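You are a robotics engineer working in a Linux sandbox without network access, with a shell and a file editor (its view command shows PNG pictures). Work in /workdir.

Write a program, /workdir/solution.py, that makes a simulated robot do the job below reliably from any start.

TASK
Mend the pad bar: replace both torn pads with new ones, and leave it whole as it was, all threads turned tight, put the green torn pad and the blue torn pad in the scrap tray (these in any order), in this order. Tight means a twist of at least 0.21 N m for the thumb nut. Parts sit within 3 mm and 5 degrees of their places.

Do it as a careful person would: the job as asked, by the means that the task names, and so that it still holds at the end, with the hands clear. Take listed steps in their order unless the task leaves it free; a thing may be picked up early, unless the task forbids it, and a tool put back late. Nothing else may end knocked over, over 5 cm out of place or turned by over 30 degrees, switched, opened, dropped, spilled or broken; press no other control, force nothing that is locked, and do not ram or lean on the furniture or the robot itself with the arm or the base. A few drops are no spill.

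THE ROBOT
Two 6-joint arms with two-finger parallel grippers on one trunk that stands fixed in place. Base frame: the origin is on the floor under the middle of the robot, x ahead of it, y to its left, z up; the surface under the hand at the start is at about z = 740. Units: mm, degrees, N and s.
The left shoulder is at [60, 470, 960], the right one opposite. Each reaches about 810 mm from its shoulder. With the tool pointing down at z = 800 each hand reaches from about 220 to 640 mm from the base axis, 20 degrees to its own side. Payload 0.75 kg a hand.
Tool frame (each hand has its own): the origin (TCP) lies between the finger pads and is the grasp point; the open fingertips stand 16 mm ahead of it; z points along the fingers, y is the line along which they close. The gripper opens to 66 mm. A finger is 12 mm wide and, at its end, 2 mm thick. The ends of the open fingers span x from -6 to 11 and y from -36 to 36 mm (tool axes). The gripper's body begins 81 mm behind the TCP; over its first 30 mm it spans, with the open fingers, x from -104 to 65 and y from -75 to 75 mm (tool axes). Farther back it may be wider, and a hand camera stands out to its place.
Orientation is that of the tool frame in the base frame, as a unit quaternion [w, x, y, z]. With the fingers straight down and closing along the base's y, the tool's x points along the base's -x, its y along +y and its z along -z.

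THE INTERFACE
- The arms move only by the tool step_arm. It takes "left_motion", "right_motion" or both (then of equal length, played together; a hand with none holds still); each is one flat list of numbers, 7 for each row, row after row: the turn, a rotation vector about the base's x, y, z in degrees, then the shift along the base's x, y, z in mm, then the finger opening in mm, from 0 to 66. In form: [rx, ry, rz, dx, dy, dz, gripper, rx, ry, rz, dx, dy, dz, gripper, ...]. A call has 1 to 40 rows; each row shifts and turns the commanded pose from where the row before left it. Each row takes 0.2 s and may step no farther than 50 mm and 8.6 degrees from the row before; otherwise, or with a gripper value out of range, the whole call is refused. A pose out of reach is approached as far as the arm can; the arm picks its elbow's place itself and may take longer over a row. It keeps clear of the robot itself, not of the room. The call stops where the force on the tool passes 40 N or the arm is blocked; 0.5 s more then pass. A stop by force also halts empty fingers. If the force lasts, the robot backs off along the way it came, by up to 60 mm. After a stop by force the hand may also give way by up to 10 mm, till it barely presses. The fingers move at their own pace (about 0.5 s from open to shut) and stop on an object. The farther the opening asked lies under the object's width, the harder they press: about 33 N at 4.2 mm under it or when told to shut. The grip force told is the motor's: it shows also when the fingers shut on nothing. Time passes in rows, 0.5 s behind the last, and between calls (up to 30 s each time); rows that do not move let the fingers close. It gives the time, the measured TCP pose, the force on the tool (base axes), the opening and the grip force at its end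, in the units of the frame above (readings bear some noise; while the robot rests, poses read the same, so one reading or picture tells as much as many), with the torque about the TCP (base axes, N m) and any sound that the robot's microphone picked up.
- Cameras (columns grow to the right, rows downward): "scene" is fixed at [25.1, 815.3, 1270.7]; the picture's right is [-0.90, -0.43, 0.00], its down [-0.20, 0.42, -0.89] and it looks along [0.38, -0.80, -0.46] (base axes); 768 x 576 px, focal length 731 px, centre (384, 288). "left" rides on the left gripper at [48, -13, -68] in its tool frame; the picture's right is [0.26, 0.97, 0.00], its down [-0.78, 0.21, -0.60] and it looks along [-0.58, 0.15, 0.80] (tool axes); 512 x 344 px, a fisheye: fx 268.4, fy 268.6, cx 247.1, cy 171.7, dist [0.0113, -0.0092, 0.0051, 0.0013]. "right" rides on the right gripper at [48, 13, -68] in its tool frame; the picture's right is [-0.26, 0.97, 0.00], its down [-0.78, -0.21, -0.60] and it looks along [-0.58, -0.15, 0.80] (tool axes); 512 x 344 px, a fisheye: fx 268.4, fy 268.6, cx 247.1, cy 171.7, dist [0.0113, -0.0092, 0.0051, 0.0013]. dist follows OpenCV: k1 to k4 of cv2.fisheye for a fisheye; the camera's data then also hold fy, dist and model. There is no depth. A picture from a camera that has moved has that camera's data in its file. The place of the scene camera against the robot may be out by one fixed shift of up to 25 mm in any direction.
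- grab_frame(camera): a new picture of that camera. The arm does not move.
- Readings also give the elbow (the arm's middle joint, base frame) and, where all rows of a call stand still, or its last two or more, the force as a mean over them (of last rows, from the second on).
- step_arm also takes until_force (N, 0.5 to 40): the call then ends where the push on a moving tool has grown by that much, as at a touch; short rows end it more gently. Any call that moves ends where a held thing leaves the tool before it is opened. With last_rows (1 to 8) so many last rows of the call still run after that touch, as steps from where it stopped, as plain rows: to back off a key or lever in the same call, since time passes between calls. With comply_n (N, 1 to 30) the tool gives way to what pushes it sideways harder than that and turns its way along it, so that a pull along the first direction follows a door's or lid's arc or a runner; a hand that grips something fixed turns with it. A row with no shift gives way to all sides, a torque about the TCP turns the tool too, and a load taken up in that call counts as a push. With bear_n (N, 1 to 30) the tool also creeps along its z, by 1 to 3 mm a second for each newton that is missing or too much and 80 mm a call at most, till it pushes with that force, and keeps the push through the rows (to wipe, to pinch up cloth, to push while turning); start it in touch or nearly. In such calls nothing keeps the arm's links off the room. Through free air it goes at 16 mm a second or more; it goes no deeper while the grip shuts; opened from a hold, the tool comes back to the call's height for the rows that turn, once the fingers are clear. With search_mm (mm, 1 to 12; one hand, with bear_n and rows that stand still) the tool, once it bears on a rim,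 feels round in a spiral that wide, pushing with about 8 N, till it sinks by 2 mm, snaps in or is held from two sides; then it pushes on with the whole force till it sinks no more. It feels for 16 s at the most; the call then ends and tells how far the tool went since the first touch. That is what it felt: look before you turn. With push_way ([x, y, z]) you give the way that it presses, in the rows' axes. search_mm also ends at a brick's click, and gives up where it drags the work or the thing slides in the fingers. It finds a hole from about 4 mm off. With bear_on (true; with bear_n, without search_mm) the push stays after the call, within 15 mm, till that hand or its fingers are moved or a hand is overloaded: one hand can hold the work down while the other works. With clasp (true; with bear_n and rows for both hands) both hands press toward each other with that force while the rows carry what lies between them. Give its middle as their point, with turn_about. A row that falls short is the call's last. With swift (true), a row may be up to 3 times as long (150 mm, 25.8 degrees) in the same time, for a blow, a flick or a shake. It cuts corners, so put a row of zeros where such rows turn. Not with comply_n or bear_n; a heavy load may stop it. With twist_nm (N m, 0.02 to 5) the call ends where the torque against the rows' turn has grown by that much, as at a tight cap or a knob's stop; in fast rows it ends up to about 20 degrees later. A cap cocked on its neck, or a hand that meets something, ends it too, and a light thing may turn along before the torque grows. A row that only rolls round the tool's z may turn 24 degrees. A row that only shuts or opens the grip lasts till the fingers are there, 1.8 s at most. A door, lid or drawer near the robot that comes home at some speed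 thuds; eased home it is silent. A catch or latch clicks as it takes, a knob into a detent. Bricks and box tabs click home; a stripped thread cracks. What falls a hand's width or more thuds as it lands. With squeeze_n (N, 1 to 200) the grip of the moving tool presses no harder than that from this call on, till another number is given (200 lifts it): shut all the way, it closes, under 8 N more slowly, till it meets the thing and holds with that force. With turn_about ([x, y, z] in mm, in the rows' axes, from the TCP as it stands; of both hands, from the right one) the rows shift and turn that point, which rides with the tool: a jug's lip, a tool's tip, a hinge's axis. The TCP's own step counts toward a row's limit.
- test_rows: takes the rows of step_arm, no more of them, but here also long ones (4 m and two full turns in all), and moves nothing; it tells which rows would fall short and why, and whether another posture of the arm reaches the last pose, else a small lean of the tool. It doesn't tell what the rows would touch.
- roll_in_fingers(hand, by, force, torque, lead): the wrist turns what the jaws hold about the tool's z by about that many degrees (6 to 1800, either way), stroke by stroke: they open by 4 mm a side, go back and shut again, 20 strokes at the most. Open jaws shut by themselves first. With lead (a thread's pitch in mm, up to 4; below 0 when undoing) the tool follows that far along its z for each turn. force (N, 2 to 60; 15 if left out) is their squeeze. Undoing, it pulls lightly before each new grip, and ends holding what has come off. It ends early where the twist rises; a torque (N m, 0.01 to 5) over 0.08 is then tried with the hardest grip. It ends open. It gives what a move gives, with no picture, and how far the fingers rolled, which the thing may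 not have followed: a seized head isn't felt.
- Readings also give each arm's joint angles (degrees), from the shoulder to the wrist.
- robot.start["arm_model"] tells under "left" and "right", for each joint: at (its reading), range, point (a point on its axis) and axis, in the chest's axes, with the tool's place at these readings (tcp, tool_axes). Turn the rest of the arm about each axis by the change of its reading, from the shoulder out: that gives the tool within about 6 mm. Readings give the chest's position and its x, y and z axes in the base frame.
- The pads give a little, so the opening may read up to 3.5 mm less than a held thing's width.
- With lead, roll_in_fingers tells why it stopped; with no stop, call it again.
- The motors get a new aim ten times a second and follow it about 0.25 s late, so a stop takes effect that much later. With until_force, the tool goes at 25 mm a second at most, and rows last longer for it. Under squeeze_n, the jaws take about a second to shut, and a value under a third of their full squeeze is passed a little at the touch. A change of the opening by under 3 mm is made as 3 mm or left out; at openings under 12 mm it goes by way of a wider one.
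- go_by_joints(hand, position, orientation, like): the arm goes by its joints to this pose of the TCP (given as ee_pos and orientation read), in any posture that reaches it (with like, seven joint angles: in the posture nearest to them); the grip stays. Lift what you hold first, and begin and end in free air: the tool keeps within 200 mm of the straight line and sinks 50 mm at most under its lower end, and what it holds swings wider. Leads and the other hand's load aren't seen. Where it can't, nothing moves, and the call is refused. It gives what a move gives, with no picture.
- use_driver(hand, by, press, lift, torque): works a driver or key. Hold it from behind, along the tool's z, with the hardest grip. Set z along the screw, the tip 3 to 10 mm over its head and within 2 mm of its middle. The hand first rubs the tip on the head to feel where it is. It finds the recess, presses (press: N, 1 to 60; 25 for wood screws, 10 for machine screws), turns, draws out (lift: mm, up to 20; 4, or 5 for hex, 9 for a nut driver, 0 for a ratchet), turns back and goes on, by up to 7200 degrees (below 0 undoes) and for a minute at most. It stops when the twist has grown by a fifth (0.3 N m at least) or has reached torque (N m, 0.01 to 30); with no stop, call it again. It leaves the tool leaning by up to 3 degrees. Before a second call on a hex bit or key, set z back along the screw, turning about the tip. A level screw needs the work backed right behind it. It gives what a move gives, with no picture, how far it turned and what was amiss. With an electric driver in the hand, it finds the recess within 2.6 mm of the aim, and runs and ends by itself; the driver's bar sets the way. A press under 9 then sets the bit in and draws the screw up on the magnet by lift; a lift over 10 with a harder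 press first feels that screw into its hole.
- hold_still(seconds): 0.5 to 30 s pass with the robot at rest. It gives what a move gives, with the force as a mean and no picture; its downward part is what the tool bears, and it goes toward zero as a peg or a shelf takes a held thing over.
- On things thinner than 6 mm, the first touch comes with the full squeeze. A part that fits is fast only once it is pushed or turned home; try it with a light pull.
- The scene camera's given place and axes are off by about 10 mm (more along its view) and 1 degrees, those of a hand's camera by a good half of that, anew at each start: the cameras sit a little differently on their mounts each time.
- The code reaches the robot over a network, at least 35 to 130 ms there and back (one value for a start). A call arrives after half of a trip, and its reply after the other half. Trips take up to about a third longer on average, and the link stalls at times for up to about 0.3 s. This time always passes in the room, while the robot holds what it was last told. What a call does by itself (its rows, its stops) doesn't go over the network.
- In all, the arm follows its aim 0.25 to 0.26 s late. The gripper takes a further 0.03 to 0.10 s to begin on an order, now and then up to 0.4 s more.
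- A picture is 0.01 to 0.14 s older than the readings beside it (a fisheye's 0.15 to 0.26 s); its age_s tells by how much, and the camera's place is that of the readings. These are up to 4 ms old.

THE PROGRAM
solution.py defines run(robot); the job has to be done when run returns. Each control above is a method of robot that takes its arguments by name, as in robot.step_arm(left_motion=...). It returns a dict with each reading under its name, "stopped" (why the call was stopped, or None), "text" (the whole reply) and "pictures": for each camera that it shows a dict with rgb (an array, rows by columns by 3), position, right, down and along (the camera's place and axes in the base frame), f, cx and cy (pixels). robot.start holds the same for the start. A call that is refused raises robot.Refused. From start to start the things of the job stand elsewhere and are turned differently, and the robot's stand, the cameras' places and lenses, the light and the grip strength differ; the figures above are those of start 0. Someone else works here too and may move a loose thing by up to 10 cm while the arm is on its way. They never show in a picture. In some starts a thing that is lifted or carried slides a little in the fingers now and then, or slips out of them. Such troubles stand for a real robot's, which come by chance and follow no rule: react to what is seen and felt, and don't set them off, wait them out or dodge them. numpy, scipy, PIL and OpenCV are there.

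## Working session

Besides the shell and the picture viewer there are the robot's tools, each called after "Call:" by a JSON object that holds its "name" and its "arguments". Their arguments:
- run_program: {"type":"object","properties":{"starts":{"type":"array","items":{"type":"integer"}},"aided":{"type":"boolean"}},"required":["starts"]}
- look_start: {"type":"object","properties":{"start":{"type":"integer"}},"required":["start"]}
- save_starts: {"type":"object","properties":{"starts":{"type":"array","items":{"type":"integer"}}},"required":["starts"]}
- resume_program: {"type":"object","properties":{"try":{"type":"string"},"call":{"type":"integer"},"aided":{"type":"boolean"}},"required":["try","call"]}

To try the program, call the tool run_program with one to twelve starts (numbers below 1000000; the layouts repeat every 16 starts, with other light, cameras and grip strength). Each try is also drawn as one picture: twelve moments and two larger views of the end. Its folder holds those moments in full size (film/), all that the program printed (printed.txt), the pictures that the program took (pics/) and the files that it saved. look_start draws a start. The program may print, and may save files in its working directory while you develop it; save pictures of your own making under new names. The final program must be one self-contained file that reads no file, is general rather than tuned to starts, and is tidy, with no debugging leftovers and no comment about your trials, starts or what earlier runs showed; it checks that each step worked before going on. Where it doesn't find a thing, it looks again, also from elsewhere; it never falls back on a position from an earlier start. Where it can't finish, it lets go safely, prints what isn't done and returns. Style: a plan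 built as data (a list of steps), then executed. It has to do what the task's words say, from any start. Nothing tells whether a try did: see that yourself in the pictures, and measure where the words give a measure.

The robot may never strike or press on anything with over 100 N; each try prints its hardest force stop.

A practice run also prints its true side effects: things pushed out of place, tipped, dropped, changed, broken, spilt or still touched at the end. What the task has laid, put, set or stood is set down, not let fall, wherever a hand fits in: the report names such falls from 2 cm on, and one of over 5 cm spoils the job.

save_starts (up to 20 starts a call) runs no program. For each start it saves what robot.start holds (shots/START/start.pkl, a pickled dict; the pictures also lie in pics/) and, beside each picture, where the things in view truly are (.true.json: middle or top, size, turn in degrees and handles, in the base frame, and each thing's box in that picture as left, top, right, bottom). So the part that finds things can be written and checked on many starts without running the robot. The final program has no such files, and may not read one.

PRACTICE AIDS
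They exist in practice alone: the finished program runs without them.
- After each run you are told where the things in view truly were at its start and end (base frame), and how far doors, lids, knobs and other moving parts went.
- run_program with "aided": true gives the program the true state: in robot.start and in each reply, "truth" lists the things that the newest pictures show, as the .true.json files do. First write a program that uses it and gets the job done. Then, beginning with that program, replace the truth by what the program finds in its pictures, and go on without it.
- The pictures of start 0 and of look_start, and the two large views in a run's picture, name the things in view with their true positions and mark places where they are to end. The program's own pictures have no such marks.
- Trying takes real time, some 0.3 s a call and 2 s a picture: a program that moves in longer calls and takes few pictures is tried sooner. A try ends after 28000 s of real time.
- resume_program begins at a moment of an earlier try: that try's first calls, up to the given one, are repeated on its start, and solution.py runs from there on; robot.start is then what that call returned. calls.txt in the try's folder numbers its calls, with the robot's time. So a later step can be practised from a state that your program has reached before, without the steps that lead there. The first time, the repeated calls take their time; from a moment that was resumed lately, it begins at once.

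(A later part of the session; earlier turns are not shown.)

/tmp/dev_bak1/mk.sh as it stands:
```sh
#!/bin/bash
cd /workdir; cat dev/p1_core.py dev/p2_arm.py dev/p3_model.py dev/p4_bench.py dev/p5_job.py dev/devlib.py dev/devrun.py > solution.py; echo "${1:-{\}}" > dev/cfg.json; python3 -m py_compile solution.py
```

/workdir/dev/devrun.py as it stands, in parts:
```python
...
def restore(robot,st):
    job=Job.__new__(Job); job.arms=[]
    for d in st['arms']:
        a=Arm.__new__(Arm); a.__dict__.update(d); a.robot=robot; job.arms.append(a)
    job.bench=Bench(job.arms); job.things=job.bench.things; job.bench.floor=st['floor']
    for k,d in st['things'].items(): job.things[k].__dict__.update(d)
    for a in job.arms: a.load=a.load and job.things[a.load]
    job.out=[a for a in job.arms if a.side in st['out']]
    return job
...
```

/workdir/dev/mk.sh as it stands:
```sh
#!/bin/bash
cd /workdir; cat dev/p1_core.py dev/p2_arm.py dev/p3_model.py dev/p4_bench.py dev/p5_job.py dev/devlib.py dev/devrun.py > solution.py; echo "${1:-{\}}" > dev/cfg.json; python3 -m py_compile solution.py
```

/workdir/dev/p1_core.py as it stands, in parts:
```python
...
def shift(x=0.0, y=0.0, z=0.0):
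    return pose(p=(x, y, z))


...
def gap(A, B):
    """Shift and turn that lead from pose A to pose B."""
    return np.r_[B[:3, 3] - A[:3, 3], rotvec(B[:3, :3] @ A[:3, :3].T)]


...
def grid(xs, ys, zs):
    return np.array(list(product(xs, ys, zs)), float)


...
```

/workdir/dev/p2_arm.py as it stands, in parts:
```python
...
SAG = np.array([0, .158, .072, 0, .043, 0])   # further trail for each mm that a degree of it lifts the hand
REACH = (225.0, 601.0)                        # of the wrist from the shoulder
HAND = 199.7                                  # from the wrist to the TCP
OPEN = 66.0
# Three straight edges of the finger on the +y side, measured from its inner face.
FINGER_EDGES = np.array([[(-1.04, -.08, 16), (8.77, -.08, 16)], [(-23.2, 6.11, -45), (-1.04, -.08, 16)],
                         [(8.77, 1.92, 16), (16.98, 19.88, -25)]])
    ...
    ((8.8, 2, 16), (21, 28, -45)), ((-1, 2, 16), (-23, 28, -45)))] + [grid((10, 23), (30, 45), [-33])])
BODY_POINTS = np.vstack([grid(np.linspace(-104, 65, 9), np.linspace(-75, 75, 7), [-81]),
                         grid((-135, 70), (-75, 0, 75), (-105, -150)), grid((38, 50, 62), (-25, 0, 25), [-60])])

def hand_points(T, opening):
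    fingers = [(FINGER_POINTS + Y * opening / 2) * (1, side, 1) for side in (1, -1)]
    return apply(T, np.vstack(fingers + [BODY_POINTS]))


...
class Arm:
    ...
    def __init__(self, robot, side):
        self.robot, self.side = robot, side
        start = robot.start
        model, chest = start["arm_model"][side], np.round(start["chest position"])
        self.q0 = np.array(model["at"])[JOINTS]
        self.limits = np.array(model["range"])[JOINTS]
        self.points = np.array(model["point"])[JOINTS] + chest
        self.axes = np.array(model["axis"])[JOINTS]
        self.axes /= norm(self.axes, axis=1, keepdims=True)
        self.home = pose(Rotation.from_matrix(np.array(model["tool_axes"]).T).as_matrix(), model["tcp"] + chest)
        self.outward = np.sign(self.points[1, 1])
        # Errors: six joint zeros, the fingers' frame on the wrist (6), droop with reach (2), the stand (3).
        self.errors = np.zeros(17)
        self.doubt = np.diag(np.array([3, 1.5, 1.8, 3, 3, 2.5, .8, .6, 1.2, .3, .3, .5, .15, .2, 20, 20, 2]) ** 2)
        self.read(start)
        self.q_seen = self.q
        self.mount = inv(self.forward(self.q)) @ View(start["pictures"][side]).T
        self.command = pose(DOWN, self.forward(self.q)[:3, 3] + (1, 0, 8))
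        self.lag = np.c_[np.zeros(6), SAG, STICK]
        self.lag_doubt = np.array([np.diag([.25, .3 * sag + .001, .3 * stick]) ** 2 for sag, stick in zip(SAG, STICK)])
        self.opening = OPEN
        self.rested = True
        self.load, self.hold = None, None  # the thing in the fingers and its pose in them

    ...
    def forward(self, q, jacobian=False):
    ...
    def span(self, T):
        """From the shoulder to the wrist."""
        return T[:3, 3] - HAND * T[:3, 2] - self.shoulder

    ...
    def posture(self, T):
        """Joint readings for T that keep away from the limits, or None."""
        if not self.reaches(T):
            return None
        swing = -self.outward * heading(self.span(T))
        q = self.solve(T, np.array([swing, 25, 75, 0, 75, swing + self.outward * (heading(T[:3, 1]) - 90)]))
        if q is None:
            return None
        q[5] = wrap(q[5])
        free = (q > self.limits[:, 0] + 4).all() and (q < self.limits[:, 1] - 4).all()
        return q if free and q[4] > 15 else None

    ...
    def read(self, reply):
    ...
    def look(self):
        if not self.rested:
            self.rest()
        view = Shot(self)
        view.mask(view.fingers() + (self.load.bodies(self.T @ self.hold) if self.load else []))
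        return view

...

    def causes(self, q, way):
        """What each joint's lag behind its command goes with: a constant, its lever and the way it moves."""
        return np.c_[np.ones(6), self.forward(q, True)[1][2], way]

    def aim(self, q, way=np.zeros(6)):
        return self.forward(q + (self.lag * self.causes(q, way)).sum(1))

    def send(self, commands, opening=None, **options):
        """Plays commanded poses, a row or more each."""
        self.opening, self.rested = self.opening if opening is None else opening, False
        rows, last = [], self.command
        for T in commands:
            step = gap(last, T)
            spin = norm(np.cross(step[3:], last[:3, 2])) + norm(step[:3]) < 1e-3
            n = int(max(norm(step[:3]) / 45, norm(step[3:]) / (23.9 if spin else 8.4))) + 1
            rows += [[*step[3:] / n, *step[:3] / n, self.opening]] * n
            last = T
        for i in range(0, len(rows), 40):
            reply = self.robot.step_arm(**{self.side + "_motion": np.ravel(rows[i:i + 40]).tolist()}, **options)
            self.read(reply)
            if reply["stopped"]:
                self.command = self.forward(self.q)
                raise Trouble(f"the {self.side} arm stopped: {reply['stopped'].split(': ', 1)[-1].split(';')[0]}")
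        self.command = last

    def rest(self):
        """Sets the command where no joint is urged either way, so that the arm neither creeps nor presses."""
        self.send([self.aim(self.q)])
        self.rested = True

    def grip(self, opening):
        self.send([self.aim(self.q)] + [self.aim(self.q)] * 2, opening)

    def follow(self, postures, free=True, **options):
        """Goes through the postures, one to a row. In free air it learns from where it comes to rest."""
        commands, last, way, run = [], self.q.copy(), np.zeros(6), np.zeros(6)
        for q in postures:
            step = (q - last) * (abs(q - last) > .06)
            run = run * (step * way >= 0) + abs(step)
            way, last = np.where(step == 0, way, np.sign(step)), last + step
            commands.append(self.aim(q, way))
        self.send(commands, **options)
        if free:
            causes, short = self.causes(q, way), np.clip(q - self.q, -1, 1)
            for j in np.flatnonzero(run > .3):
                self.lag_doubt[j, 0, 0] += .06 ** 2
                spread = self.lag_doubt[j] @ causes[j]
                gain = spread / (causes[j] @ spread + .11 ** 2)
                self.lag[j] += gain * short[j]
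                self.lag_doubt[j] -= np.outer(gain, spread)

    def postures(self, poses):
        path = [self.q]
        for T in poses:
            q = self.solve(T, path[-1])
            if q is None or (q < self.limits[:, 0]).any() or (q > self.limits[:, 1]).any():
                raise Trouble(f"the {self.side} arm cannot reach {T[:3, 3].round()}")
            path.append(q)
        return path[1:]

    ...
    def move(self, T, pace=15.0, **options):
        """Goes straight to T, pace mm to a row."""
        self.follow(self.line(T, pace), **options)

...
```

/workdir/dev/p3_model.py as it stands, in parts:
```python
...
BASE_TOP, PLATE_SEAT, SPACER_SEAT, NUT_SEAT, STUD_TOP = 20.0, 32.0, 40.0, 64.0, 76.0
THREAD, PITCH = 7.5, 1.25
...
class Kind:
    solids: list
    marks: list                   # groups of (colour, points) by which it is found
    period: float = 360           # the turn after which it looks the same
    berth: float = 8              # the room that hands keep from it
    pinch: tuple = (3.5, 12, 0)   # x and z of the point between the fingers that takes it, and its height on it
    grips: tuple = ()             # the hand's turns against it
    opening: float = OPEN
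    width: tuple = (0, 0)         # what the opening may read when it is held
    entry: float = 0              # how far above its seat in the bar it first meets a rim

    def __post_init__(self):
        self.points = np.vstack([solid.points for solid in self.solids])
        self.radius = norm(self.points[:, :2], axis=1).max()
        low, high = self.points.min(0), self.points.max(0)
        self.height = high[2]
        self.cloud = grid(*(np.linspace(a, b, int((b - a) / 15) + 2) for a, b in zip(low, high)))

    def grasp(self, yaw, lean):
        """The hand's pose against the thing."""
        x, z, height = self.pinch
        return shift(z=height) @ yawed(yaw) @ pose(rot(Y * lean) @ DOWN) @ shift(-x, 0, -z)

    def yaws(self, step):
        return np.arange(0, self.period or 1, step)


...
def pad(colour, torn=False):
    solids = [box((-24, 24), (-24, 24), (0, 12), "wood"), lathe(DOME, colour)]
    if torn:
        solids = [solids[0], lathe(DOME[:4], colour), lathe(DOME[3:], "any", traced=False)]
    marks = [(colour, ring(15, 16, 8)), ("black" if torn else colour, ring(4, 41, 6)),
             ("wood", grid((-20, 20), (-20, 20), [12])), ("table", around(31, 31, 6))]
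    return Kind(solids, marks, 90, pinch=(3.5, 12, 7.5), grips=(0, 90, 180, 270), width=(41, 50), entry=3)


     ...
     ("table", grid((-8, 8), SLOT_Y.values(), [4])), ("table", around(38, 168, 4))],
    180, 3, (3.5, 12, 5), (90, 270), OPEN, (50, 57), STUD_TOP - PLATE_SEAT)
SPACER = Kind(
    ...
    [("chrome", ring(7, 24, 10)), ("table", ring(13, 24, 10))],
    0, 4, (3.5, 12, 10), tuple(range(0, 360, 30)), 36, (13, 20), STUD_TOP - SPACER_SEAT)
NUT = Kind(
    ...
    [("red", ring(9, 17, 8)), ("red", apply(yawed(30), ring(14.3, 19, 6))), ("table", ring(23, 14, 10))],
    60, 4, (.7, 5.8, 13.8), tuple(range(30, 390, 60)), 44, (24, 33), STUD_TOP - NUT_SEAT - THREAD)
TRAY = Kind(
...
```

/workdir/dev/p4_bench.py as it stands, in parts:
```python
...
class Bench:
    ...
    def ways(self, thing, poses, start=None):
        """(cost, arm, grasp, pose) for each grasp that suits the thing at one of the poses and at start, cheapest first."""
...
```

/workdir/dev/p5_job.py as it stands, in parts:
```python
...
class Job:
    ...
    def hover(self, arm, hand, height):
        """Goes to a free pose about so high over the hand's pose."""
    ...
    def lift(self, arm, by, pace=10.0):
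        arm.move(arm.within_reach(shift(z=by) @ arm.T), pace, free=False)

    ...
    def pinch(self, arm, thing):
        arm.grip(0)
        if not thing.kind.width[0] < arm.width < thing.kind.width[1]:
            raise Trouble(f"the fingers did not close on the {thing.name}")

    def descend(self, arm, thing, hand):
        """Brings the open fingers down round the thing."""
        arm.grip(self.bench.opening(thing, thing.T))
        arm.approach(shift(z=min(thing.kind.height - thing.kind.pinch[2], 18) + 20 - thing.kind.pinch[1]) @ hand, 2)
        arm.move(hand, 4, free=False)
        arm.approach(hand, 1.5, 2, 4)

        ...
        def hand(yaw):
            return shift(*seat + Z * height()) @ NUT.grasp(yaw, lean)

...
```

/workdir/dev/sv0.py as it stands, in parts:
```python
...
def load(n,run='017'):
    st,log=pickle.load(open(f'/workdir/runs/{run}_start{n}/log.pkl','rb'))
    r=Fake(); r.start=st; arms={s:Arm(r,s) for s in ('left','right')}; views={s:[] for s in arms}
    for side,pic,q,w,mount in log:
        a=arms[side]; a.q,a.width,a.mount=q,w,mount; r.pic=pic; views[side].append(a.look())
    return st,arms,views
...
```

```bash
cd /workdir; python3 - <<'E'
p='dev/p2_arm.py'; s=open(p).read()
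a=s.index("STICK = "); b=s.index("REACH = ")
s=s[:a]+'''# How many degrees each joint trails its command. A joint's lever is the mm by which a degree of it lifts the hand.
STICK = np.array([.27, .16, .5, .2, .14, .25])  # by friction
RUB = np.array([0, .07, 0, 0, 0, 0])            # by friction, for each mm of lever
SAG = np.array([0, .16, .07, 0, .04, 0])        # by the arm's weight, for each mm of lever
GIVE = .04                                      # by each newton of load, for each mm of lever
'''+s[b:]
s=s.replace('''REACH = (225.0, 601.0)                        # of the wrist from the shoulder
HAND = 199.7                                  # from the wrist to the TCP
''','''
REACH = (225.0, 601.0)  # of the wrist from the shoulder
HAND = 199.7            # from the wrist to the TCP
STAND = (186.0, 858.0)  # how far forward and up the robot's stand keeps the hands away
''')
s=s.replace('''BODY_POINTS = np.vstack([grid(np.linspace(-104, 65, 9), np.linspace(-75, 75, 7), [-81]),
                         grid((-135, 70), (-75, 0, 75), (-105, -150)), grid((38, 50, 62), (-25, 0, 25), [-60])])''',
'''BODY_POINTS = np.vstack([grid((-35, -5, 25), np.linspace(-72, 72, 7), [-81]), grid((38, 50, 62), (-25, 0, 25), [-60]),
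                         grid(np.linspace(-104, 65, 9), np.linspace(-75, 75, 7), [-110]),
                         grid((-135, 70), (-75, 0, 75), (-120, -150))])''')
s=s.replace('''        self.lag = np.c_[np.zeros(6), SAG, STICK]
        self.lag_doubt = np.array([np.diag([.25, .3 * sag + .001, .3 * stick]) ** 2 for sag, stick in zip(SAG, STICK)])
''','''        self.lag = np.zeros(6)  # the part of each joint's trail that is learnt on the way
''')
a=s.index("    def causes("); b=s.index("    def send(")
s=s[:a]+'''    def aim(self, q, way=0, press=0.0):
        """The command that takes the joints to q, each moving its way, and presses down there with so many newtons."""
        lever = self.forward(q, True)[1][2]
        borne = (self.load.kind.weight if self.load else 0) - press
        return self.forward(q + self.lag + lever * (SAG + GIVE * borne) + way * (STICK + RUB * abs(lever)))

'''+s[b:]
a=s.index("    def follow("); b=s.index("    def postures(")
s=s[:a]+'''    def follow(self, postures, free=True, press=0.0):
        """Goes through the postures, one to a row. In free air it learns from where it comes to rest."""
        commands, last, way, run = [], self.q.copy(), np.zeros(6), np.zeros(6)
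        for q in postures:
            step = (q - last) * (abs(q - last) > .06)
            run = run * (step * way >= 0) + abs(step)
            way, last = np.where(step == 0, way, np.sign(step)), last + step
            commands.append(self.aim(q, way, press))
        self.send(commands)
        if free:
            self.lag += .35 * np.clip(q - self.q, -1, 1) * (run > .3)

'''+s[b:]
s=s.replace("def send(self, commands, opening=None, **options):","def send(self, commands, opening=None):").replace(".tolist()}, **options)",".tolist()})")
s=s.replace('''        return q if free and q[4] > 15 else None''','''        points = hand_points(self.forward(q), OPEN)
        barred = ((points[:, 0] < STAND[0]) & (points[:, 2] < STAND[1])).any()
        return q if free and q[4] > 15 and not barred else None''')
open(p,'w').write(s)
p='dev/p3_model.py'; s=open(p).read()
s=s.replace('''first meets a rim
''','''first meets a rim
    weight: float = 0
''')
s=s.replace("width=(41, 50), entry=3)","width=(41, 50), entry=3, weight=.4)").replace("STUD_TOP - PLATE_SEAT)","STUD_TOP - PLATE_SEAT, .9)").replace("STUD_TOP - SPACER_SEAT)","STUD_TOP - SPACER_SEAT, .3)").replace("NUT_SEAT - THREAD)","NUT_SEAT - THREAD, .1)")
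open(p,'w').write(s)
p='dev/devrun.py'; s=open(p).read()
s=s.replace("a.robot=robot; job.arms.append(a)","a.robot=robot; job.arms.append(a)\n        if a.lag.ndim==2: a.lag=a.lag[:,0]+(a.lag[:,1]-SAG)*np.array([0,-8,-4.7,0,0,0])")
open(p,'w').write(s)
E
cat > dev/x2.py <<'E'
rng=np.random.default_rng(1)
th=job.things['plate']; B=job.bench
c,a,G,T=next(B.ways(th,[th.T]))
for k in range(3): job.hover(a,T@G,50+20*(k%2))
job.look(a)
seat=B.seat(th)
def trial(bias,err):
    job.descend(a,th,shift(*err)@seat@G)
    e0=gap(seat@G,a.T)
    job.pinch(a,th); start=a.T; e1=gap(seat@G,start)
    a.load,a.hold=th,inv(start)@seat; th.firm=False
    out=a.span(start)*(1,1,0); out/=norm(out)
    a.follow(a.postures([shift(*out*bias+Z*z)@start for z in range(0,27,3)]),free=False)
    e2=gap(start,a.T); f=a.force
    job.look(a); P=gap(seat,a.T@a.hold)
    print(bias,'shut',e1[[0,1,5]],'top',e2[[0,1,2,5]],'plate',P[:4],f.round())
    a.move(shift(z=-3)@seat@G,3,free=False)
    th.T=seat; a.grip(66); a.load=None; a.move(shift(z=30)@a.T,6,free=False)
for k in range(4):
  err=np.r_[rng.normal(0,1,2),0]
  for mode in (0,2,4,7):
    try: trial(mode,err)
    except Trouble as e:
        print(mode,e); a.load=None; a.grip(66); job.lift(a,30); a.look(); t=[t for t in robot.truth if t['name']=='clamp plate'][0]; print(t)
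        if t['centre'][2]>777: raise SystemExit
E
dev/mk.sh '{"resume":"026_start*/step5","exec":"/workdir/dev/x2.py"}'
```

```text
(no output)
```

Call:
{"name": "resume_program", "arguments": {"try": "026_start36", "call": 234, "aided": true}}

```text
start 36: the program ran to its end; ended at 685 s after 175 calls; force stops 0; side effects: none; picture: runs/033_start36/film.png
truly, at the start (base frame, mm): silicone pad middle [329.0, -63.0, 763.0], turned 80.0 degrees; silicone pad middle [435.0, 82.0, 783.0], turned -90.0 degrees; silicone pad middle [435.0, 18.0, 783.0], turned -90.0 degrees; silicone pad middle [555.0, -112.0, 763.0], turned -47.0 degrees; clamp plate middle [435.0, 50.0, 776.0], turned -90.0 degrees; steel spacer middle [435.0, 192.0, 792.0], turned -90.0 degrees; steel spacer middle [435.0, -92.0, 792.0], turned -90.0 degrees; thumb nut middle [435.0, 192.0, 813.0], turned -90.0 degrees; thumb nut middle [435.0, -92.0, 813.0], turned -90.0 degrees; torn pad middle [435.0, 146.0, 783.0], turned -90.0 degrees; torn pad middle [435.0, -46.0, 783.0], turned -90.0 degrees; scrap tray top [418.0, -342.0, 744.0], turned 105.0 degrees; scrap tray middle [418.0, -342.0, 755.0], turned 105.0 degrees; pad bar leaflet middle [650.0, 185.0, 873.0], turned -73.0 degrees
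truly, at the end (base frame, mm): silicone pad middle [329.0, -63.0, 763.0], turned 80.0 degrees; silicone pad middle [435.0, 82.0, 783.0], turned -90.0 degrees; silicone pad middle [435.0, 18.0, 783.0], turned -90.0 degrees; silicone pad middle [555.0, -112.0, 763.0], turned -47.0 degrees; clamp plate middle [435.0, 49.0, 776.0], turned -90.0 degrees; steel spacer middle [328.0, 187.0, 752.0], turned -90.0 degrees; steel spacer middle [478.0, -190.0, 752.0], turned -89.0 degrees; thumb nut middle [387.0, 291.0, 749.0], turned -20.0 degrees; thumb nut middle [359.0, -175.0, 749.0], turned 45.0 degrees; torn pad middle [435.0, 146.0, 783.0], turned -90.0 degrees; torn pad middle [435.0, -46.0, 783.0], turned -90.0 degrees; scrap tray top [418.0, -342.0, 744.0], turned 105.0 degrees; scrap tray middle [418.0, -342.0, 755.0], turned 105.0 degrees; pad bar leaflet middle [650.0, 185.0, 873.0], turned -73.0 degrees
0 shut [ 0.71  1.92 -0.02] top [-0.   -0.05 23.33  0.01] plate [ 0.9  -0.71 24.01  0.34] [ 2. -2. -9.]
2 shut [-0.46  0.85 -0.02] top [ 1.02  0.04 20.78 -0.05] plate [ 0.59 -1.46 21.94  0.46] [ 1. -1. -9.]
4 shut [0.   0.42 0.17] top [ 0.73 -0.13 15.78 -0.08] plate [ 0.7  -1.11 16.57  0.34] [  0.   0. -12.]
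7 shut [0.11 0.14 0.04] top [ 0.95 -0.59 13.8  -0.01] plate [ 0.41 -1.31 12.84  0.26] [  0.   2. -12.]
0 shut [ 0.22 -2.49 -0.23] top [ 0.5   0.05 21.19  0.12] plate [ 0.93 -0.43 22.46  0.31] [ 3. -4. -9.]
2 shut [-0.29 -1.5  -0.16] top [ 1.23 -0.33 19.43 -0.07] plate [ 0.9  -1.21 22.26  0.72] [ 2. -1. -9.]
4 shut [ 0.71 -2.24 -0.14] top [ 0.15 -0.53 15.3  -0.05] plate [ 0.77 -1.98 16.36  0.45] [  1.   0. -11.]
7 shut [ 0.95 -2.27  0.05] top [ 0.25 -0.9  13.27 -0.13] plate [ 0.86 -1.91 15.73  0.45] [ -5.   6. -11.]
0 shut [ 1.08 -0.82 -0.08] top [-0.19 -1.05 21.62 -0.03] plate [ 0.93 -1.02 22.57  0.55] [ 1. -3. -9.]
2 shut [0.4  0.13 0.21] top [ 0.62 -1.05 19.83 -0.12] plate [ 1.01 -1.17 20.39  0.85] [ 1. -1. -9.]
4 shut [0.29 0.37 0.02] top [ 0.71 -0.6  16.59 -0.06] plate [ 0.91 -0.94 18.38  0.43] [  0.   0. -11.]
7 shut [ 0.83 -0.44 -0.17] top [ 0.25 -0.5  10.68 -0.1 ] plate [ 0.8  -1.47 14.23  0.32] [ -2.   3. -13.]
0 shut [0.42 0.88 0.21] top [ 0.27  0.1  23.01  0.01] plate [ 0.59 -1.18 24.04  0.46] [ 2. -2. -9.]
2 shut [ 0.25  0.94 -0.2 ] top [ 0.51 -1.05 20.01 -0.01] plate [ 0.91 -1.19 22.58  0.42] [  2.  -0. -10.]
4 shut [ 0.46  0.88 -0.09] top [ 0.44 -0.42 17.48 -0.08] plate [ 0.72 -1.02 20.55  0.44] [ -3.   4. -10.]
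7 shut [-0.06  0.14 -0.1 ] top [ 1.24 -0.61 13.22 -0.04] plate [ 0.84 -1.05 16.14  0.4 ] [ -1.   1. -12.]
```

Call:
{"name": "resume_program", "arguments": {"try": "026_start34", "call": 234, "aided": true}}

```text
start 34: the program ran to its end; ended at 712 s after 188 calls; force stops 0; side effects: none; picture: runs/034_start34/film.png
truly, at the start (base frame, mm): silicone pad middle [377.0, 39.0, 763.0], turned -57.0 degrees; silicone pad middle [485.0, 82.0, 783.0], turned -90.0 degrees; silicone pad middle [485.0, 18.0, 783.0], turned -90.0 degrees; silicone pad middle [315.0, -82.0, 763.0], turned -107.0 degrees; clamp plate middle [485.0, 50.0, 776.0], turned -90.0 degrees; steel spacer middle [485.0, 192.0, 792.0], turned -90.0 degrees; steel spacer middle [485.0, -92.0, 792.0], turned -90.0 degrees; thumb nut middle [485.0, 192.0, 813.0], turned -90.0 degrees; thumb nut middle [485.0, -92.0, 813.0], turned -90.0 degrees; torn pad middle [485.0, 146.0, 783.0], turned -90.0 degrees; torn pad middle [485.0, -46.0, 783.0], turned -90.0 degrees; scrap tray top [452.0, -359.0, 744.0], turned -96.0 degrees; scrap tray middle [452.0, -359.0, 755.0], turned -96.0 degrees; pad bar leaflet middle [678.0, 56.0, 873.0], turned -80.0 degrees
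truly, at the end (base frame, mm): silicone pad middle [377.0, 39.0, 763.0], turned -57.0 degrees; silicone pad middle [485.0, 82.0, 783.0], turned -90.0 degrees; silicone pad middle [485.0, 18.0, 783.0], turned -90.0 degrees; silicone pad middle [315.0, -82.0, 763.0], turned -107.0 degrees; clamp plate middle [486.0, 49.0, 776.0], turned -90.0 degrees; steel spacer middle [376.0, 196.0, 752.0], turned -90.0 degrees; steel spacer middle [504.0, -188.0, 752.0], turned -88.0 degrees; thumb nut middle [491.0, 306.0, 749.0], turned 40.0 degrees; thumb nut middle [426.0, -177.0, 749.0], turned 41.0 degrees; torn pad middle [485.0, 146.0, 783.0], turned -90.0 degrees; torn pad middle [485.0, -46.0, 783.0], turned -90.0 degrees; scrap tray top [452.0, -359.0, 744.0], turned -96.0 degrees; pad bar leaflet middle [678.0, 56.0, 873.0], turned -80.0 degrees; scrap tray middle [452.0, -359.0, 755.0], turned -96.0 degrees
0 shut [-0.42  1.07  0.21] top [ 0.67 -0.65 23.9  -0.02] plate [ 0.51 -0.99 24.89  0.4 ] [ 2. -2. -8.]
2 the fingers did not close on the plate
{'name': 'clamp plate', 'centre': [486.0, 49.0, 776.0], 'size': [316.0, 54.0, 8.0], 'yaw': -90.0, 'tilt': 0, 'foot_top_z': [772.0, 780.0]}
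4 shut [-0.27 -0.06 -0.02] top [ 0.84 -0.35 14.74 -0.  ] plate [ 0.6  -1.12 16.81  0.4 ] [  4.  -4. -11.]
7 shut [ 0.28  1.21 -0.09] top [ 0.75 -0.2   9.37 -0.11] plate [ 0.61 -1.43 11.21  0.51] [ -2.   2. -12.]
0 shut [ 0.69 -1.76 -0.07] top [ 0.03  0.07 22.19 -0.03] plate [ 0.61 -0.55 19.86  0.77] [ 1. -2. -9.]
2 shut [-0.39  0.96 -0.01] top [ 1.27 -0.89 22.92 -0.01] plate [ 0.64 -1.4  24.39  0.61] [  8.  -6. -10.]
4 shut [-0.23 -0.91 -0.26] top [ 1.24 -0.16 18.05  0.05] plate [ 0.74 -0.41 27.06  0.79] [ 14. -13. -11.]
7 shut [-0.89 -1.29  0.09] top [ 1.71 -0.94 20.9   0.09] plate [ 0.59 -0.09 22.62  0.56] [-17.  17.  -8.]
0 shut [ 0.75  0.86 -0.15] top [ 0.03 -0.04 23.    0.05] plate [ 0.68 -0.33 27.76  1.  ] [ 1. -0. -9.]
2 shut [1.1  0.46 0.1 ] top [-0.06  0.13 18.13  0.05] plate [ 0.79  0.04 20.33  0.84] [  0.  -0. -11.]
4 shut [ 0.98 -0.04  0.28] top [ 0.03 -0.08 16.36  0.01] plate [ 0.65 -1.42 23.11  0.74] [ -0.   0. -11.]
7 shut [0.97 0.39 0.06] top [ 0.07 -0.91 14.34 -0.09] plate [ 0.66 -0.02 21.07  0.94] [-11.  10. -11.]
0 shut [-0.24  0.98  0.06] top [ 0.9  -0.08 22.99 -0.01] plate [ 0.78 -0.41 25.55  0.75] [ 11. -10.  -9.]
2 shut [ 0.7  -0.63 -0.12] top [ 0.25 -0.09 17.72  0.08] plate [ 0.82 -0.03 22.79  0.88] [  1.  -0. -11.]
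4 shut [-0.71  0.59  0.31] top [ 1.48 -0.72 20.54 -0.01] plate [ 0.64 -0.19 22.4   0.76] [  0.  -1. -10.]
7 shut [ 0.71  1.4  -0.18] top [ 0.44 -1.41 14.19 -0.2 ] plate [ 0.79 -1.19 15.53  0.57] [ -6.   6. -14.]
```

```bash
cd /workdir/dev; wc -l *.py; cat mk.sh; cat p1_core.py
```

```text
   11 a1.py
   22 cov.py
   23 devlib.py
   48 devrun.py
   20 exp10.py
    9 lg0.py
    9 lg1.py
   19 lg2.py
   13 off.py
  376 p1_core.py
  305 p2_arm.py
  121 p3_model.py
  235 p4_bench.py
  385 p5_job.py
   41 pl0.py
   18 sh.py
   10 sheet.py
   14 sv0.py
   11 sv1.py
   19 sv2.py
    7 x1.py
   25 x2.py
   20 x3.py
   29 x4.py
   13 x5.py
 1803 total
#!/bin/bash
cd /workdir; cat dev/p1_core.py dev/p2_arm.py dev/p3_model.py dev/p4_bench.py dev/p5_job.py dev/devlib.py dev/devrun.py > solution.py; echo "${1:-{\}}" > dev/cfg.json; python3 -m py_compile solution.py
from dataclasses import dataclass
from itertools import islice, product

import cv2
import numpy as np
from numpy.linalg import inv, norm
from scipy.spatial import ConvexHull
from scipy.spatial.transform import Rotation

# ---------------------------------------------------------------- rigid motions (mm, degrees)

X, Y, Z = np.eye(3)
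DOWN = np.diag([-1.0, 1.0, -1.0])


class Trouble(Exception):
    """A step did not work."""


def rot(vector):
    return cv2.Rodrigues(np.radians(np.asarray(vector, float)))[0]


def rotvec(R):
    return Rotation.from_matrix(R).as_rotvec(degrees=True)


def pose(R=np.eye(3), p=(0, 0, 0)):
    T = np.eye(4)
    T[:3, :3], T[:3, 3] = R, p
    return T


def shift(x=0.0, y=0.0, z=0.0):
    return pose(p=(x, y, z))


def apply(T, points):
    return np.asarray(points, float) @ T[:3, :3].T + T[:3, 3]


def yawed(angle):
    return pose(rot(Z * angle))


def twist(x, pivot):
    """The motion that turns by x[3:] about pivot and then shifts by x[:3]."""
    R = rot(x[3:])
    return pose(R, pivot + np.asarray(x[:3]) - R @ pivot)


def gap(A, B):
    """Shift and turn that lead from pose A to pose B."""
    return np.r_[B[:3, 3] - A[:3, 3], rotvec(B[:3, :3] @ A[:3, :3].T)]


def heading(v):
    return np.degrees(np.arctan2(v[..., 1], v[..., 0]))


def wrap(angle, period=360.0):
    return (angle + period / 2) % period - period / 2


def tilt(T):
    return np.degrees(np.arccos(np.clip(T[2, 2], -1, 1)))


# ---------------------------------------------------------------- pictures

# Middle and spread of (log red/green, log blue/green, log brightness), balanced on the table mat.
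COLOURS = {
    "table": ((-.29, -.17, 0.0), (.07, .07, .35)),
    "green": ((-.42, -1.0, -.15), (.16, .38, .6)),
    "red": ((.80, -.08, -.15), (.30, .13, .6)),
    "blue": ((-.40, .48, -.15), (.17, .17, .6)),
    "white": ((.02, -.04, .35), (.07, .07, .35)),
    "wood": ((.22, -.45, 0.0), (.09, .16, .55)),
    "yellow": ((.16, -1.15, .2), (.09, .40, .45)),
    "black": ((-.02, .03, -1.1), (.11, .12, .5)),
    "metal": ((-.03, 0.0, .1), (.10, .07, .6)),
    "chrome": ((-.02, .01, -.4), (.08, .07, 1.1)),
}
COLOUR = {name: i for i, name in enumerate([*COLOURS, "any"])}
MAT_RGB = np.float32([110, 150, 125])


class View:
    """A picture with its camera's pose and, for each pixel, how well it suits each colour."""

    def __init__(self, picture, T=None):
        self.rgb = picture["rgb"]
        self.h, self.w = self.rgb.shape[:2]
        axes = np.array([picture["right"], picture["down"], picture["along"]]).T
        self.T = pose(axes, picture["position"]) if T is None else T
        self.dist = picture.get("dist")
        self.f = np.array([picture["f"], picture.get("fy", picture["f"])])
        self.c = np.array([picture["cx"], picture["cy"]])
        smooth = cv2.GaussianBlur(self.rgb.astype(np.float32), (0, 0), 0.7)
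        a, b, _ = self.tints(smooth)
        mat = (a < -.12) & (a > -.55) & (b > -.38) & (b < .05) & (smooth[..., 1] > 50)
        self.img = smooth * MAT_RGB / (np.median(smooth[mat], 0) if mat.sum() > 500 else MAT_RGB)
        tints = self.tints(self.img)
        like = np.dstack([np.exp(-.5 * sum(((t - m) / s) ** 2 for t, m, s in zip(tints, *c)))
                          for c in COLOURS.values()])
        self.like = np.dstack([like / (like + .25 * like.max(2, keepdims=True) + .003), np.full_like(a, .8)])
        self.clear = np.ones((self.h // 4, self.w // 4), bool)

    @staticmethod
    def tints(img):
        log = np.log(img + 10)
        return log[..., 0] - log[..., 1], log[..., 2] - log[..., 1], np.log((img.mean(2) + 10) / 138)

    def bend(self, angle):
        return np.polyval([*self.dist[::-1], 1], angle * angle)

    def pixel(self, points):
        p = (points - self.T[:3, 3]) @ self.T[:3, :3]
        if self.dist is None:
            return self.c + self.f * p[..., :2] / np.maximum(p[..., 2:], 1e-3)
        r = np.hypot(p[..., 0], p[..., 1]) + 1e-9
        angle = np.minimum(np.arctan2(r, p[..., 2]), 1.6)
        return self.c + self.f * p[..., :2] * (angle * self.bend(angle) / r)[..., None]

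    def ray(self, pixels):
        m = (np.asarray(pixels, float) - self.c) / self.f
        r = norm(m, axis=-1) + 1e-9
        angle = np.arctan(r)
        if self.dist is not None:
            for _ in range(5):
                angle = r / self.bend(angle)
        d = np.concatenate([m * (np.sin(angle) / r)[..., None], np.cos(angle)[..., None]], -1)
        return d @ self.T[:3, :3].T

    def at_height(self, pixels, z):
        d = self.ray(pixels)
        return self.T[:3, 3] + d * ((z - self.T[2, 3]) / np.minimum(d[..., 2], -1e-3))[..., None]

    def inside(self, u, margin=4):
        lit = norm((u - self.c) / self.f, axis=-1) < 1.08
        return lit & (u > margin).all(-1) & (u[..., 0] < self.w - 1 - margin) & (u[..., 1] < self.h - 1 - margin)

    def mask(self, bodies):
        """Marks the part of the picture that these bodies hide."""
        rows, columns = np.indices(self.clear.shape)
        hidden = cast(self, bodies, np.c_[columns.ravel(), rows.ravel()] * 4 + 1.5)[0] >= 0
        self.clear = cv2.dilate(hidden.reshape(rows.shape).astype(np.uint8), np.ones((3, 3))) == 0

    def shows(self, u):
        x, y = np.moveaxis((u / 4).astype(int), -1, 0)
        return self.inside(u) & self.clear[y.clip(0, self.h // 4 - 1), x.clip(0, self.w // 4 - 1)]

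    def suits(self, u, colour):
        x, y = np.moveaxis(np.rint(u).astype(int), -1, 0)
        return self.like[y.clip(0, self.h - 1), x.clip(0, self.w - 1), colour]


class Solid:
    """A convex body of one colour, with upright bores (y, radius). Only a traced outline is sought in pictures."""

    def __init__(self, points, colour=None, traced=True, bores=()):
        self.points, self.bores = np.asarray(points, float), bores
        self.colour = COLOUR.get(colour, -1)
        self.traced = traced and colour is not None
        hull = ConvexHull(self.points)
        self.planes, face = np.unique(hull.equations.round(6), axis=0, return_inverse=True)
        face = face.ravel()
        edges = np.array([(tri[k - 2], tri[k - 1], face[i], face[j])
                          for i, (tri, near) in enumerate(zip(hull.simplices, hull.neighbors))
                          for k, j in enumerate(near) if i < j and face[i] != face[j]])
        self.ends, self.faces = self.points[edges[:, :2]], edges[:, 2:]
        self.middle = self.points.mean(0)
        self.radius = norm(self.points - self.middle, axis=1).max()

    def hit(self, eye, rays):
        depth = np.full(len(rays), np.inf)
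        m = self.middle - eye
        near = np.flatnonzero(m @ m - (rays @ m) ** 2 < self.radius ** 2)
        if len(near):
            slope = rays[near] @ self.planes[:, :3].T
            t = -(self.planes[:, :3] @ eye + self.planes[:, 3]) / np.where(slope == 0, 1e-12, slope)
            enter, leave = np.where(slope < 0, t, 0).max(1), np.where(slope >= 0, t, np.inf).min(1)
            met = (enter < leave) & (leave > 0)
            for y, radius in self.bores:
                off = [norm((eye + rays[near] * end[:, None] - Y * y)[:, :2], axis=1) for end in (enter, leave)]
                met &= np.maximum(*off) > radius
            depth[near] = np.where(met, enter, np.inf)
        return depth

    def distance(self, points):
        return (points @ self.planes[:, :3].T + self.planes[:, 3]).max(1)

    def outline(self, eye, step):
        """Points on the outline, step radians apart, with their outward normals."""
        front = self.planes[:, :3] @ eye + self.planes[:, 3] > 0
        ends = self.ends[front[self.faces[:, 0]] != front[self.faces[:, 1]]]
        outward = ends.mean(1) - self.middle
        for (y, radius), z in product(self.bores, (self.points[:, 2].min(), self.points[:, 2].max())):
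            rim = ring(radius, z, 36, (0, y))
            ends = np.vstack([ends, np.stack([rim, np.roll(rim, 1, 0)], 1)])
            outward = np.vstack([outward, (0, y, z) - rim])
        along, sight = ends[:, 1] - ends[:, 0], ends.mean(1) - eye
        normal = np.cross(sight, along)
        length = norm(normal, axis=1) / (sight ** 2).sum(1)
        normal *= (np.sign((normal * outward).sum(1)) / (norm(normal, axis=1) + 1e-12))[:, None]
        run = np.r_[0, np.cumsum(length)]
        at = np.arange(step / 2, run[-1], step)
        i = np.searchsorted(run, at) - 1
        return ends[i, 0] + along[i] * ((at - run[i]) / length[i])[:, None], normal[i]


def grid(xs, ys, zs):
    return np.array(list(product(xs, ys, zs)), float)


def ring(radius, z, count, at=(0, 0)):
    a = np.arange(count) * 2 * np.pi / count
    return np.c_[at[0] + radius * np.cos(a), at[1] + radius * np.sin(a), np.full(count, z)]


def box(xs, ys, zs, colour=None, **options):
    return Solid(grid(xs, ys, zs), colour, **options)


def lathe(profile, colour=None, at=(0, 0), sides=24, **options):
    return Solid(np.vstack([ring(radius, z, sides, at) for radius, z in profile]), colour, **options)


def placed(solids, T):
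    return [(solid, T) for solid in solids]


def cast(view, bodies, pixels):
    """Index of the body that each pixel shows (-1 for none) and its distance."""
    rays = view.ray(pixels)
    best, who = np.full(len(rays), np.inf), np.full(len(rays), -1)
    for i, (solid, T) in enumerate(bodies):
        depth = solid.hit((view.T[:3, 3] - T[:3, 3]) @ T[:3, :3], rays @ T[:3, :3])
        nearer = depth < best
        best[nearer], who[nearer] = depth[nearer], i
    return who, best


def clearance(points, bodies, limit=40.0):
    """How near the points come to the bodies (at most limit)."""
    for solid, T in bodies:
        near = norm(points - apply(T, solid.middle), axis=1) < solid.radius + max(limit, 0)
        if near.any():
            limit = min(limit, solid.distance((points[near] - T[:3, 3]) @ T[:3, :3]).min())
    return limit


def visible_edges(view, bodies, others, step=4.0):
    """Outline points that should show, their normals in the picture and the colours inside and outside."""
    points, normals, owner = [], [], []
    for i, (solid, T) in enumerate(bodies):
        if solid.traced:
            p, n = solid.outline((view.T[:3, 3] - T[:3, 3]) @ T[:3, :3], step / view.f[0])
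            points.append(apply(T, p))
            normals.append(n @ T[:3, :3].T)
            owner += [i] * len(p)
    points, normals, owner = np.vstack(points), np.vstack(normals), np.array(owner, int)
    u = view.pixel(points)
    shown = view.inside(u)
    points, normals, owner, u = points[shown], normals[shown], owner[shown], u[shown]
    tangent = view.pixel(points + 1e-3 * np.cross(normals, points - view.T[:3, 3])) - u
    n = tangent[:, ::-1] * (1, -1) / (norm(tangent, axis=1, keepdims=True) + 1e-12)
    n *= np.sign(((view.pixel(points + .1 * normals) - u) * n).sum(1))[:, None]
    everything = bodies + others
    colours = np.array([solid.colour for solid, _ in everything] + [COLOUR["table"]])
    on, behind, beyond = cast(view, everything, np.vstack([u - .3 * n, u - 2 * n, u + 2 * n]))[0].reshape(3, -1)
    inner, outer = colours[owner], colours[beyond]
    keep = (on == owner) & (colours[behind] == inner) & (outer != inner) & (outer >= 0)
    return points[keep], n[keep], inner[keep], outer[keep]


def seek_edges(view, u, n, inner, outer, span):
    """Offsets along the normals to the best step from the inner to the outer colour, and which were found."""
    s = np.arange(-span - 3, span + 3.01, .5)
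    line = u[:, None] + n[:, None] * s[:, None]
    across = (n[:, ::-1] * (-1, 1))[:, None]
    profile = sum(cv2.remap(view.img, (line + k * across).astype(np.float32), None, cv2.INTER_LINEAR,
                            borderMode=cv2.BORDER_REPLICATE) for k in (-1, 0, 1)) / 3
    slope = norm(profile[:, 2:] - profile[:, :-2], axis=2)[:, 4:-4]
    a, b = view.suits(line, inner[:, None]), view.suits(line, outer[:, None])
    match = a[:, 2:-10] * np.maximum(b[:, 10:-2], .35 * (1 - a[:, 10:-2]))
    middle = slope[:, 1:-1]
    peak = (middle >= slope[:, :-2]) & (middle > slope[:, 2:]) & (middle > 4)
    score = peak * match * np.sqrt(np.minimum(middle, 25)) * np.exp(-.5 * (s[6:-6] / span) ** 2)
    i, j = np.arange(len(u)), score.argmax(1)
    before, top, after = slope[i, j], slope[i, j + 1], slope[i, j + 2]
    offset = s[6:-6][j] + .25 * (after - before) / np.maximum(2 * top - before - after, 1e-6)
    return offset, peak[i, j] & (match[i, j] > .12)


class Fit:
    """Moves a model, against a prior, until its edges lie on those in one or more pictures.

    edges(D) gives (view, points, normals, inner, outer) for each picture, for the model moved by D.
    The prior is six standard deviations, or a covariance, of shift and turn about pivot.
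    """

    def __init__(self, edges, pivot, prior, spans):
        prior = np.asarray(prior, float)
        weight = inv(prior if prior.ndim == 2 else np.diag(prior ** 2))
        pivot = np.array(pivot, float)
        self.x, self.D, self.info = np.zeros(6), np.eye(4), np.zeros((6, 6))
        self.found, self.share = 0, 0.0
        for span in spans:
            matches, total = [], 0
            for view, points, n, inner, outer in edges(self.D):
                total += len(points)
                if len(points):
                    u = view.pixel(points)
                    offset, ok = seek_edges(view, u, n, inner, outer, span)
                    matches.append((view, apply(inv(self.D), points[ok]), n[ok], ((u * n).sum(1) + offset)[ok]))
            if sum(len(m[1]) for m in matches) < 6:
                return

            def misses(x):
                D = twist(x, pivot)
                return np.concatenate([(v.pixel(apply(D, p)) * n).sum(1) - goal for v, p, n, goal in matches])

            for scale in np.geomspace(span, max(span / 6, .6), 6):
                r = misses(self.x)
                J = np.column_stack([(misses(self.x + e) - r) * 100 for e in np.eye(6) * .01])
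                Jw = J.T / (1 + (r / scale) ** 2) ** 2 / max(scale, 1) ** 2
                self.info = Jw @ J
                self.x = self.x - np.linalg.solve(self.info + weight, Jw @ r + weight @ self.x)
            self.D = twist(self.x, pivot)
        self.found = int((abs(misses(self.x)) < 1.2).sum())
        self.share = self.found / total


def fit_bodies(views, bodies, others, pivot, prior, spans=(10, 5, 3)):
    def edges(D):
        moved = [(solid, D @ T) for solid, T in bodies]
        return [(view, *visible_edges(view, moved, others + view.fingers())) for view in views]

    return Fit(edges, pivot, prior, spans)


def layer(views, cells, z, colour):
    """For each picture, how well the cells at height z suit a colour, and whether it shows them."""
    points = np.dstack([cells, np.full(cells.shape[:2], z)])
    pixels = [view.pixel(points) for view in views]
    return (np.array([view.suits(u, COLOUR[colour]) for view, u in zip(views, pixels)]),
            np.array([view.shows(u) for view, u in zip(views, pixels)]))


def plane(low, high, step):
    return np.dstack(np.meshgrid(*(np.arange(a, b, step) for a, b in zip(low, high)), indexing="ij")).astype(float)


def search(views, marks, low, high, z, yaws, step, allowed=None):
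    """The level pose between low and high at which groups of coloured marks suit the pictures best, and its score."""
    edge = int(max(norm(points[:, :2], axis=1).max() for _, points in marks) / step) + 2
    cells = plane(np.subtract(low, edge * step), np.add(high, edge * step), step)
    inner = cells[edge:-edge, edge:-edge]
    layers = {}
    for colour, points in marks:
        for height in set(points[:, 2]):
            like, shown = layer(views, cells, z + height, colour)
            layers[colour, height] = ((like * shown).sum(0) + .02) / (shown.sum(0) + .1)
    usable = 1 if allowed is None else allowed(inner)
    best = (None, -1)
    for yaw in yaws:
        score = usable
        for colour, points in marks:
            steps = np.rint(apply(yawed(yaw), points)[:, :2] / step).astype(int) + edge
            score = score * sum(layers[colour, height][i:i + inner.shape[0], j:j + inner.shape[1]]
                                for (i, j), height in zip(steps, points[:, 2])) / len(points)
        score = cv2.GaussianBlur(score, (3, 3), 0) ** (1 / len(marks))
        if score.max() > best[1]:
            best = shift(*inner[np.unravel_index(score.argmax(), score.shape)], z) @ yawed(yaw), score.max()
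    return best
```

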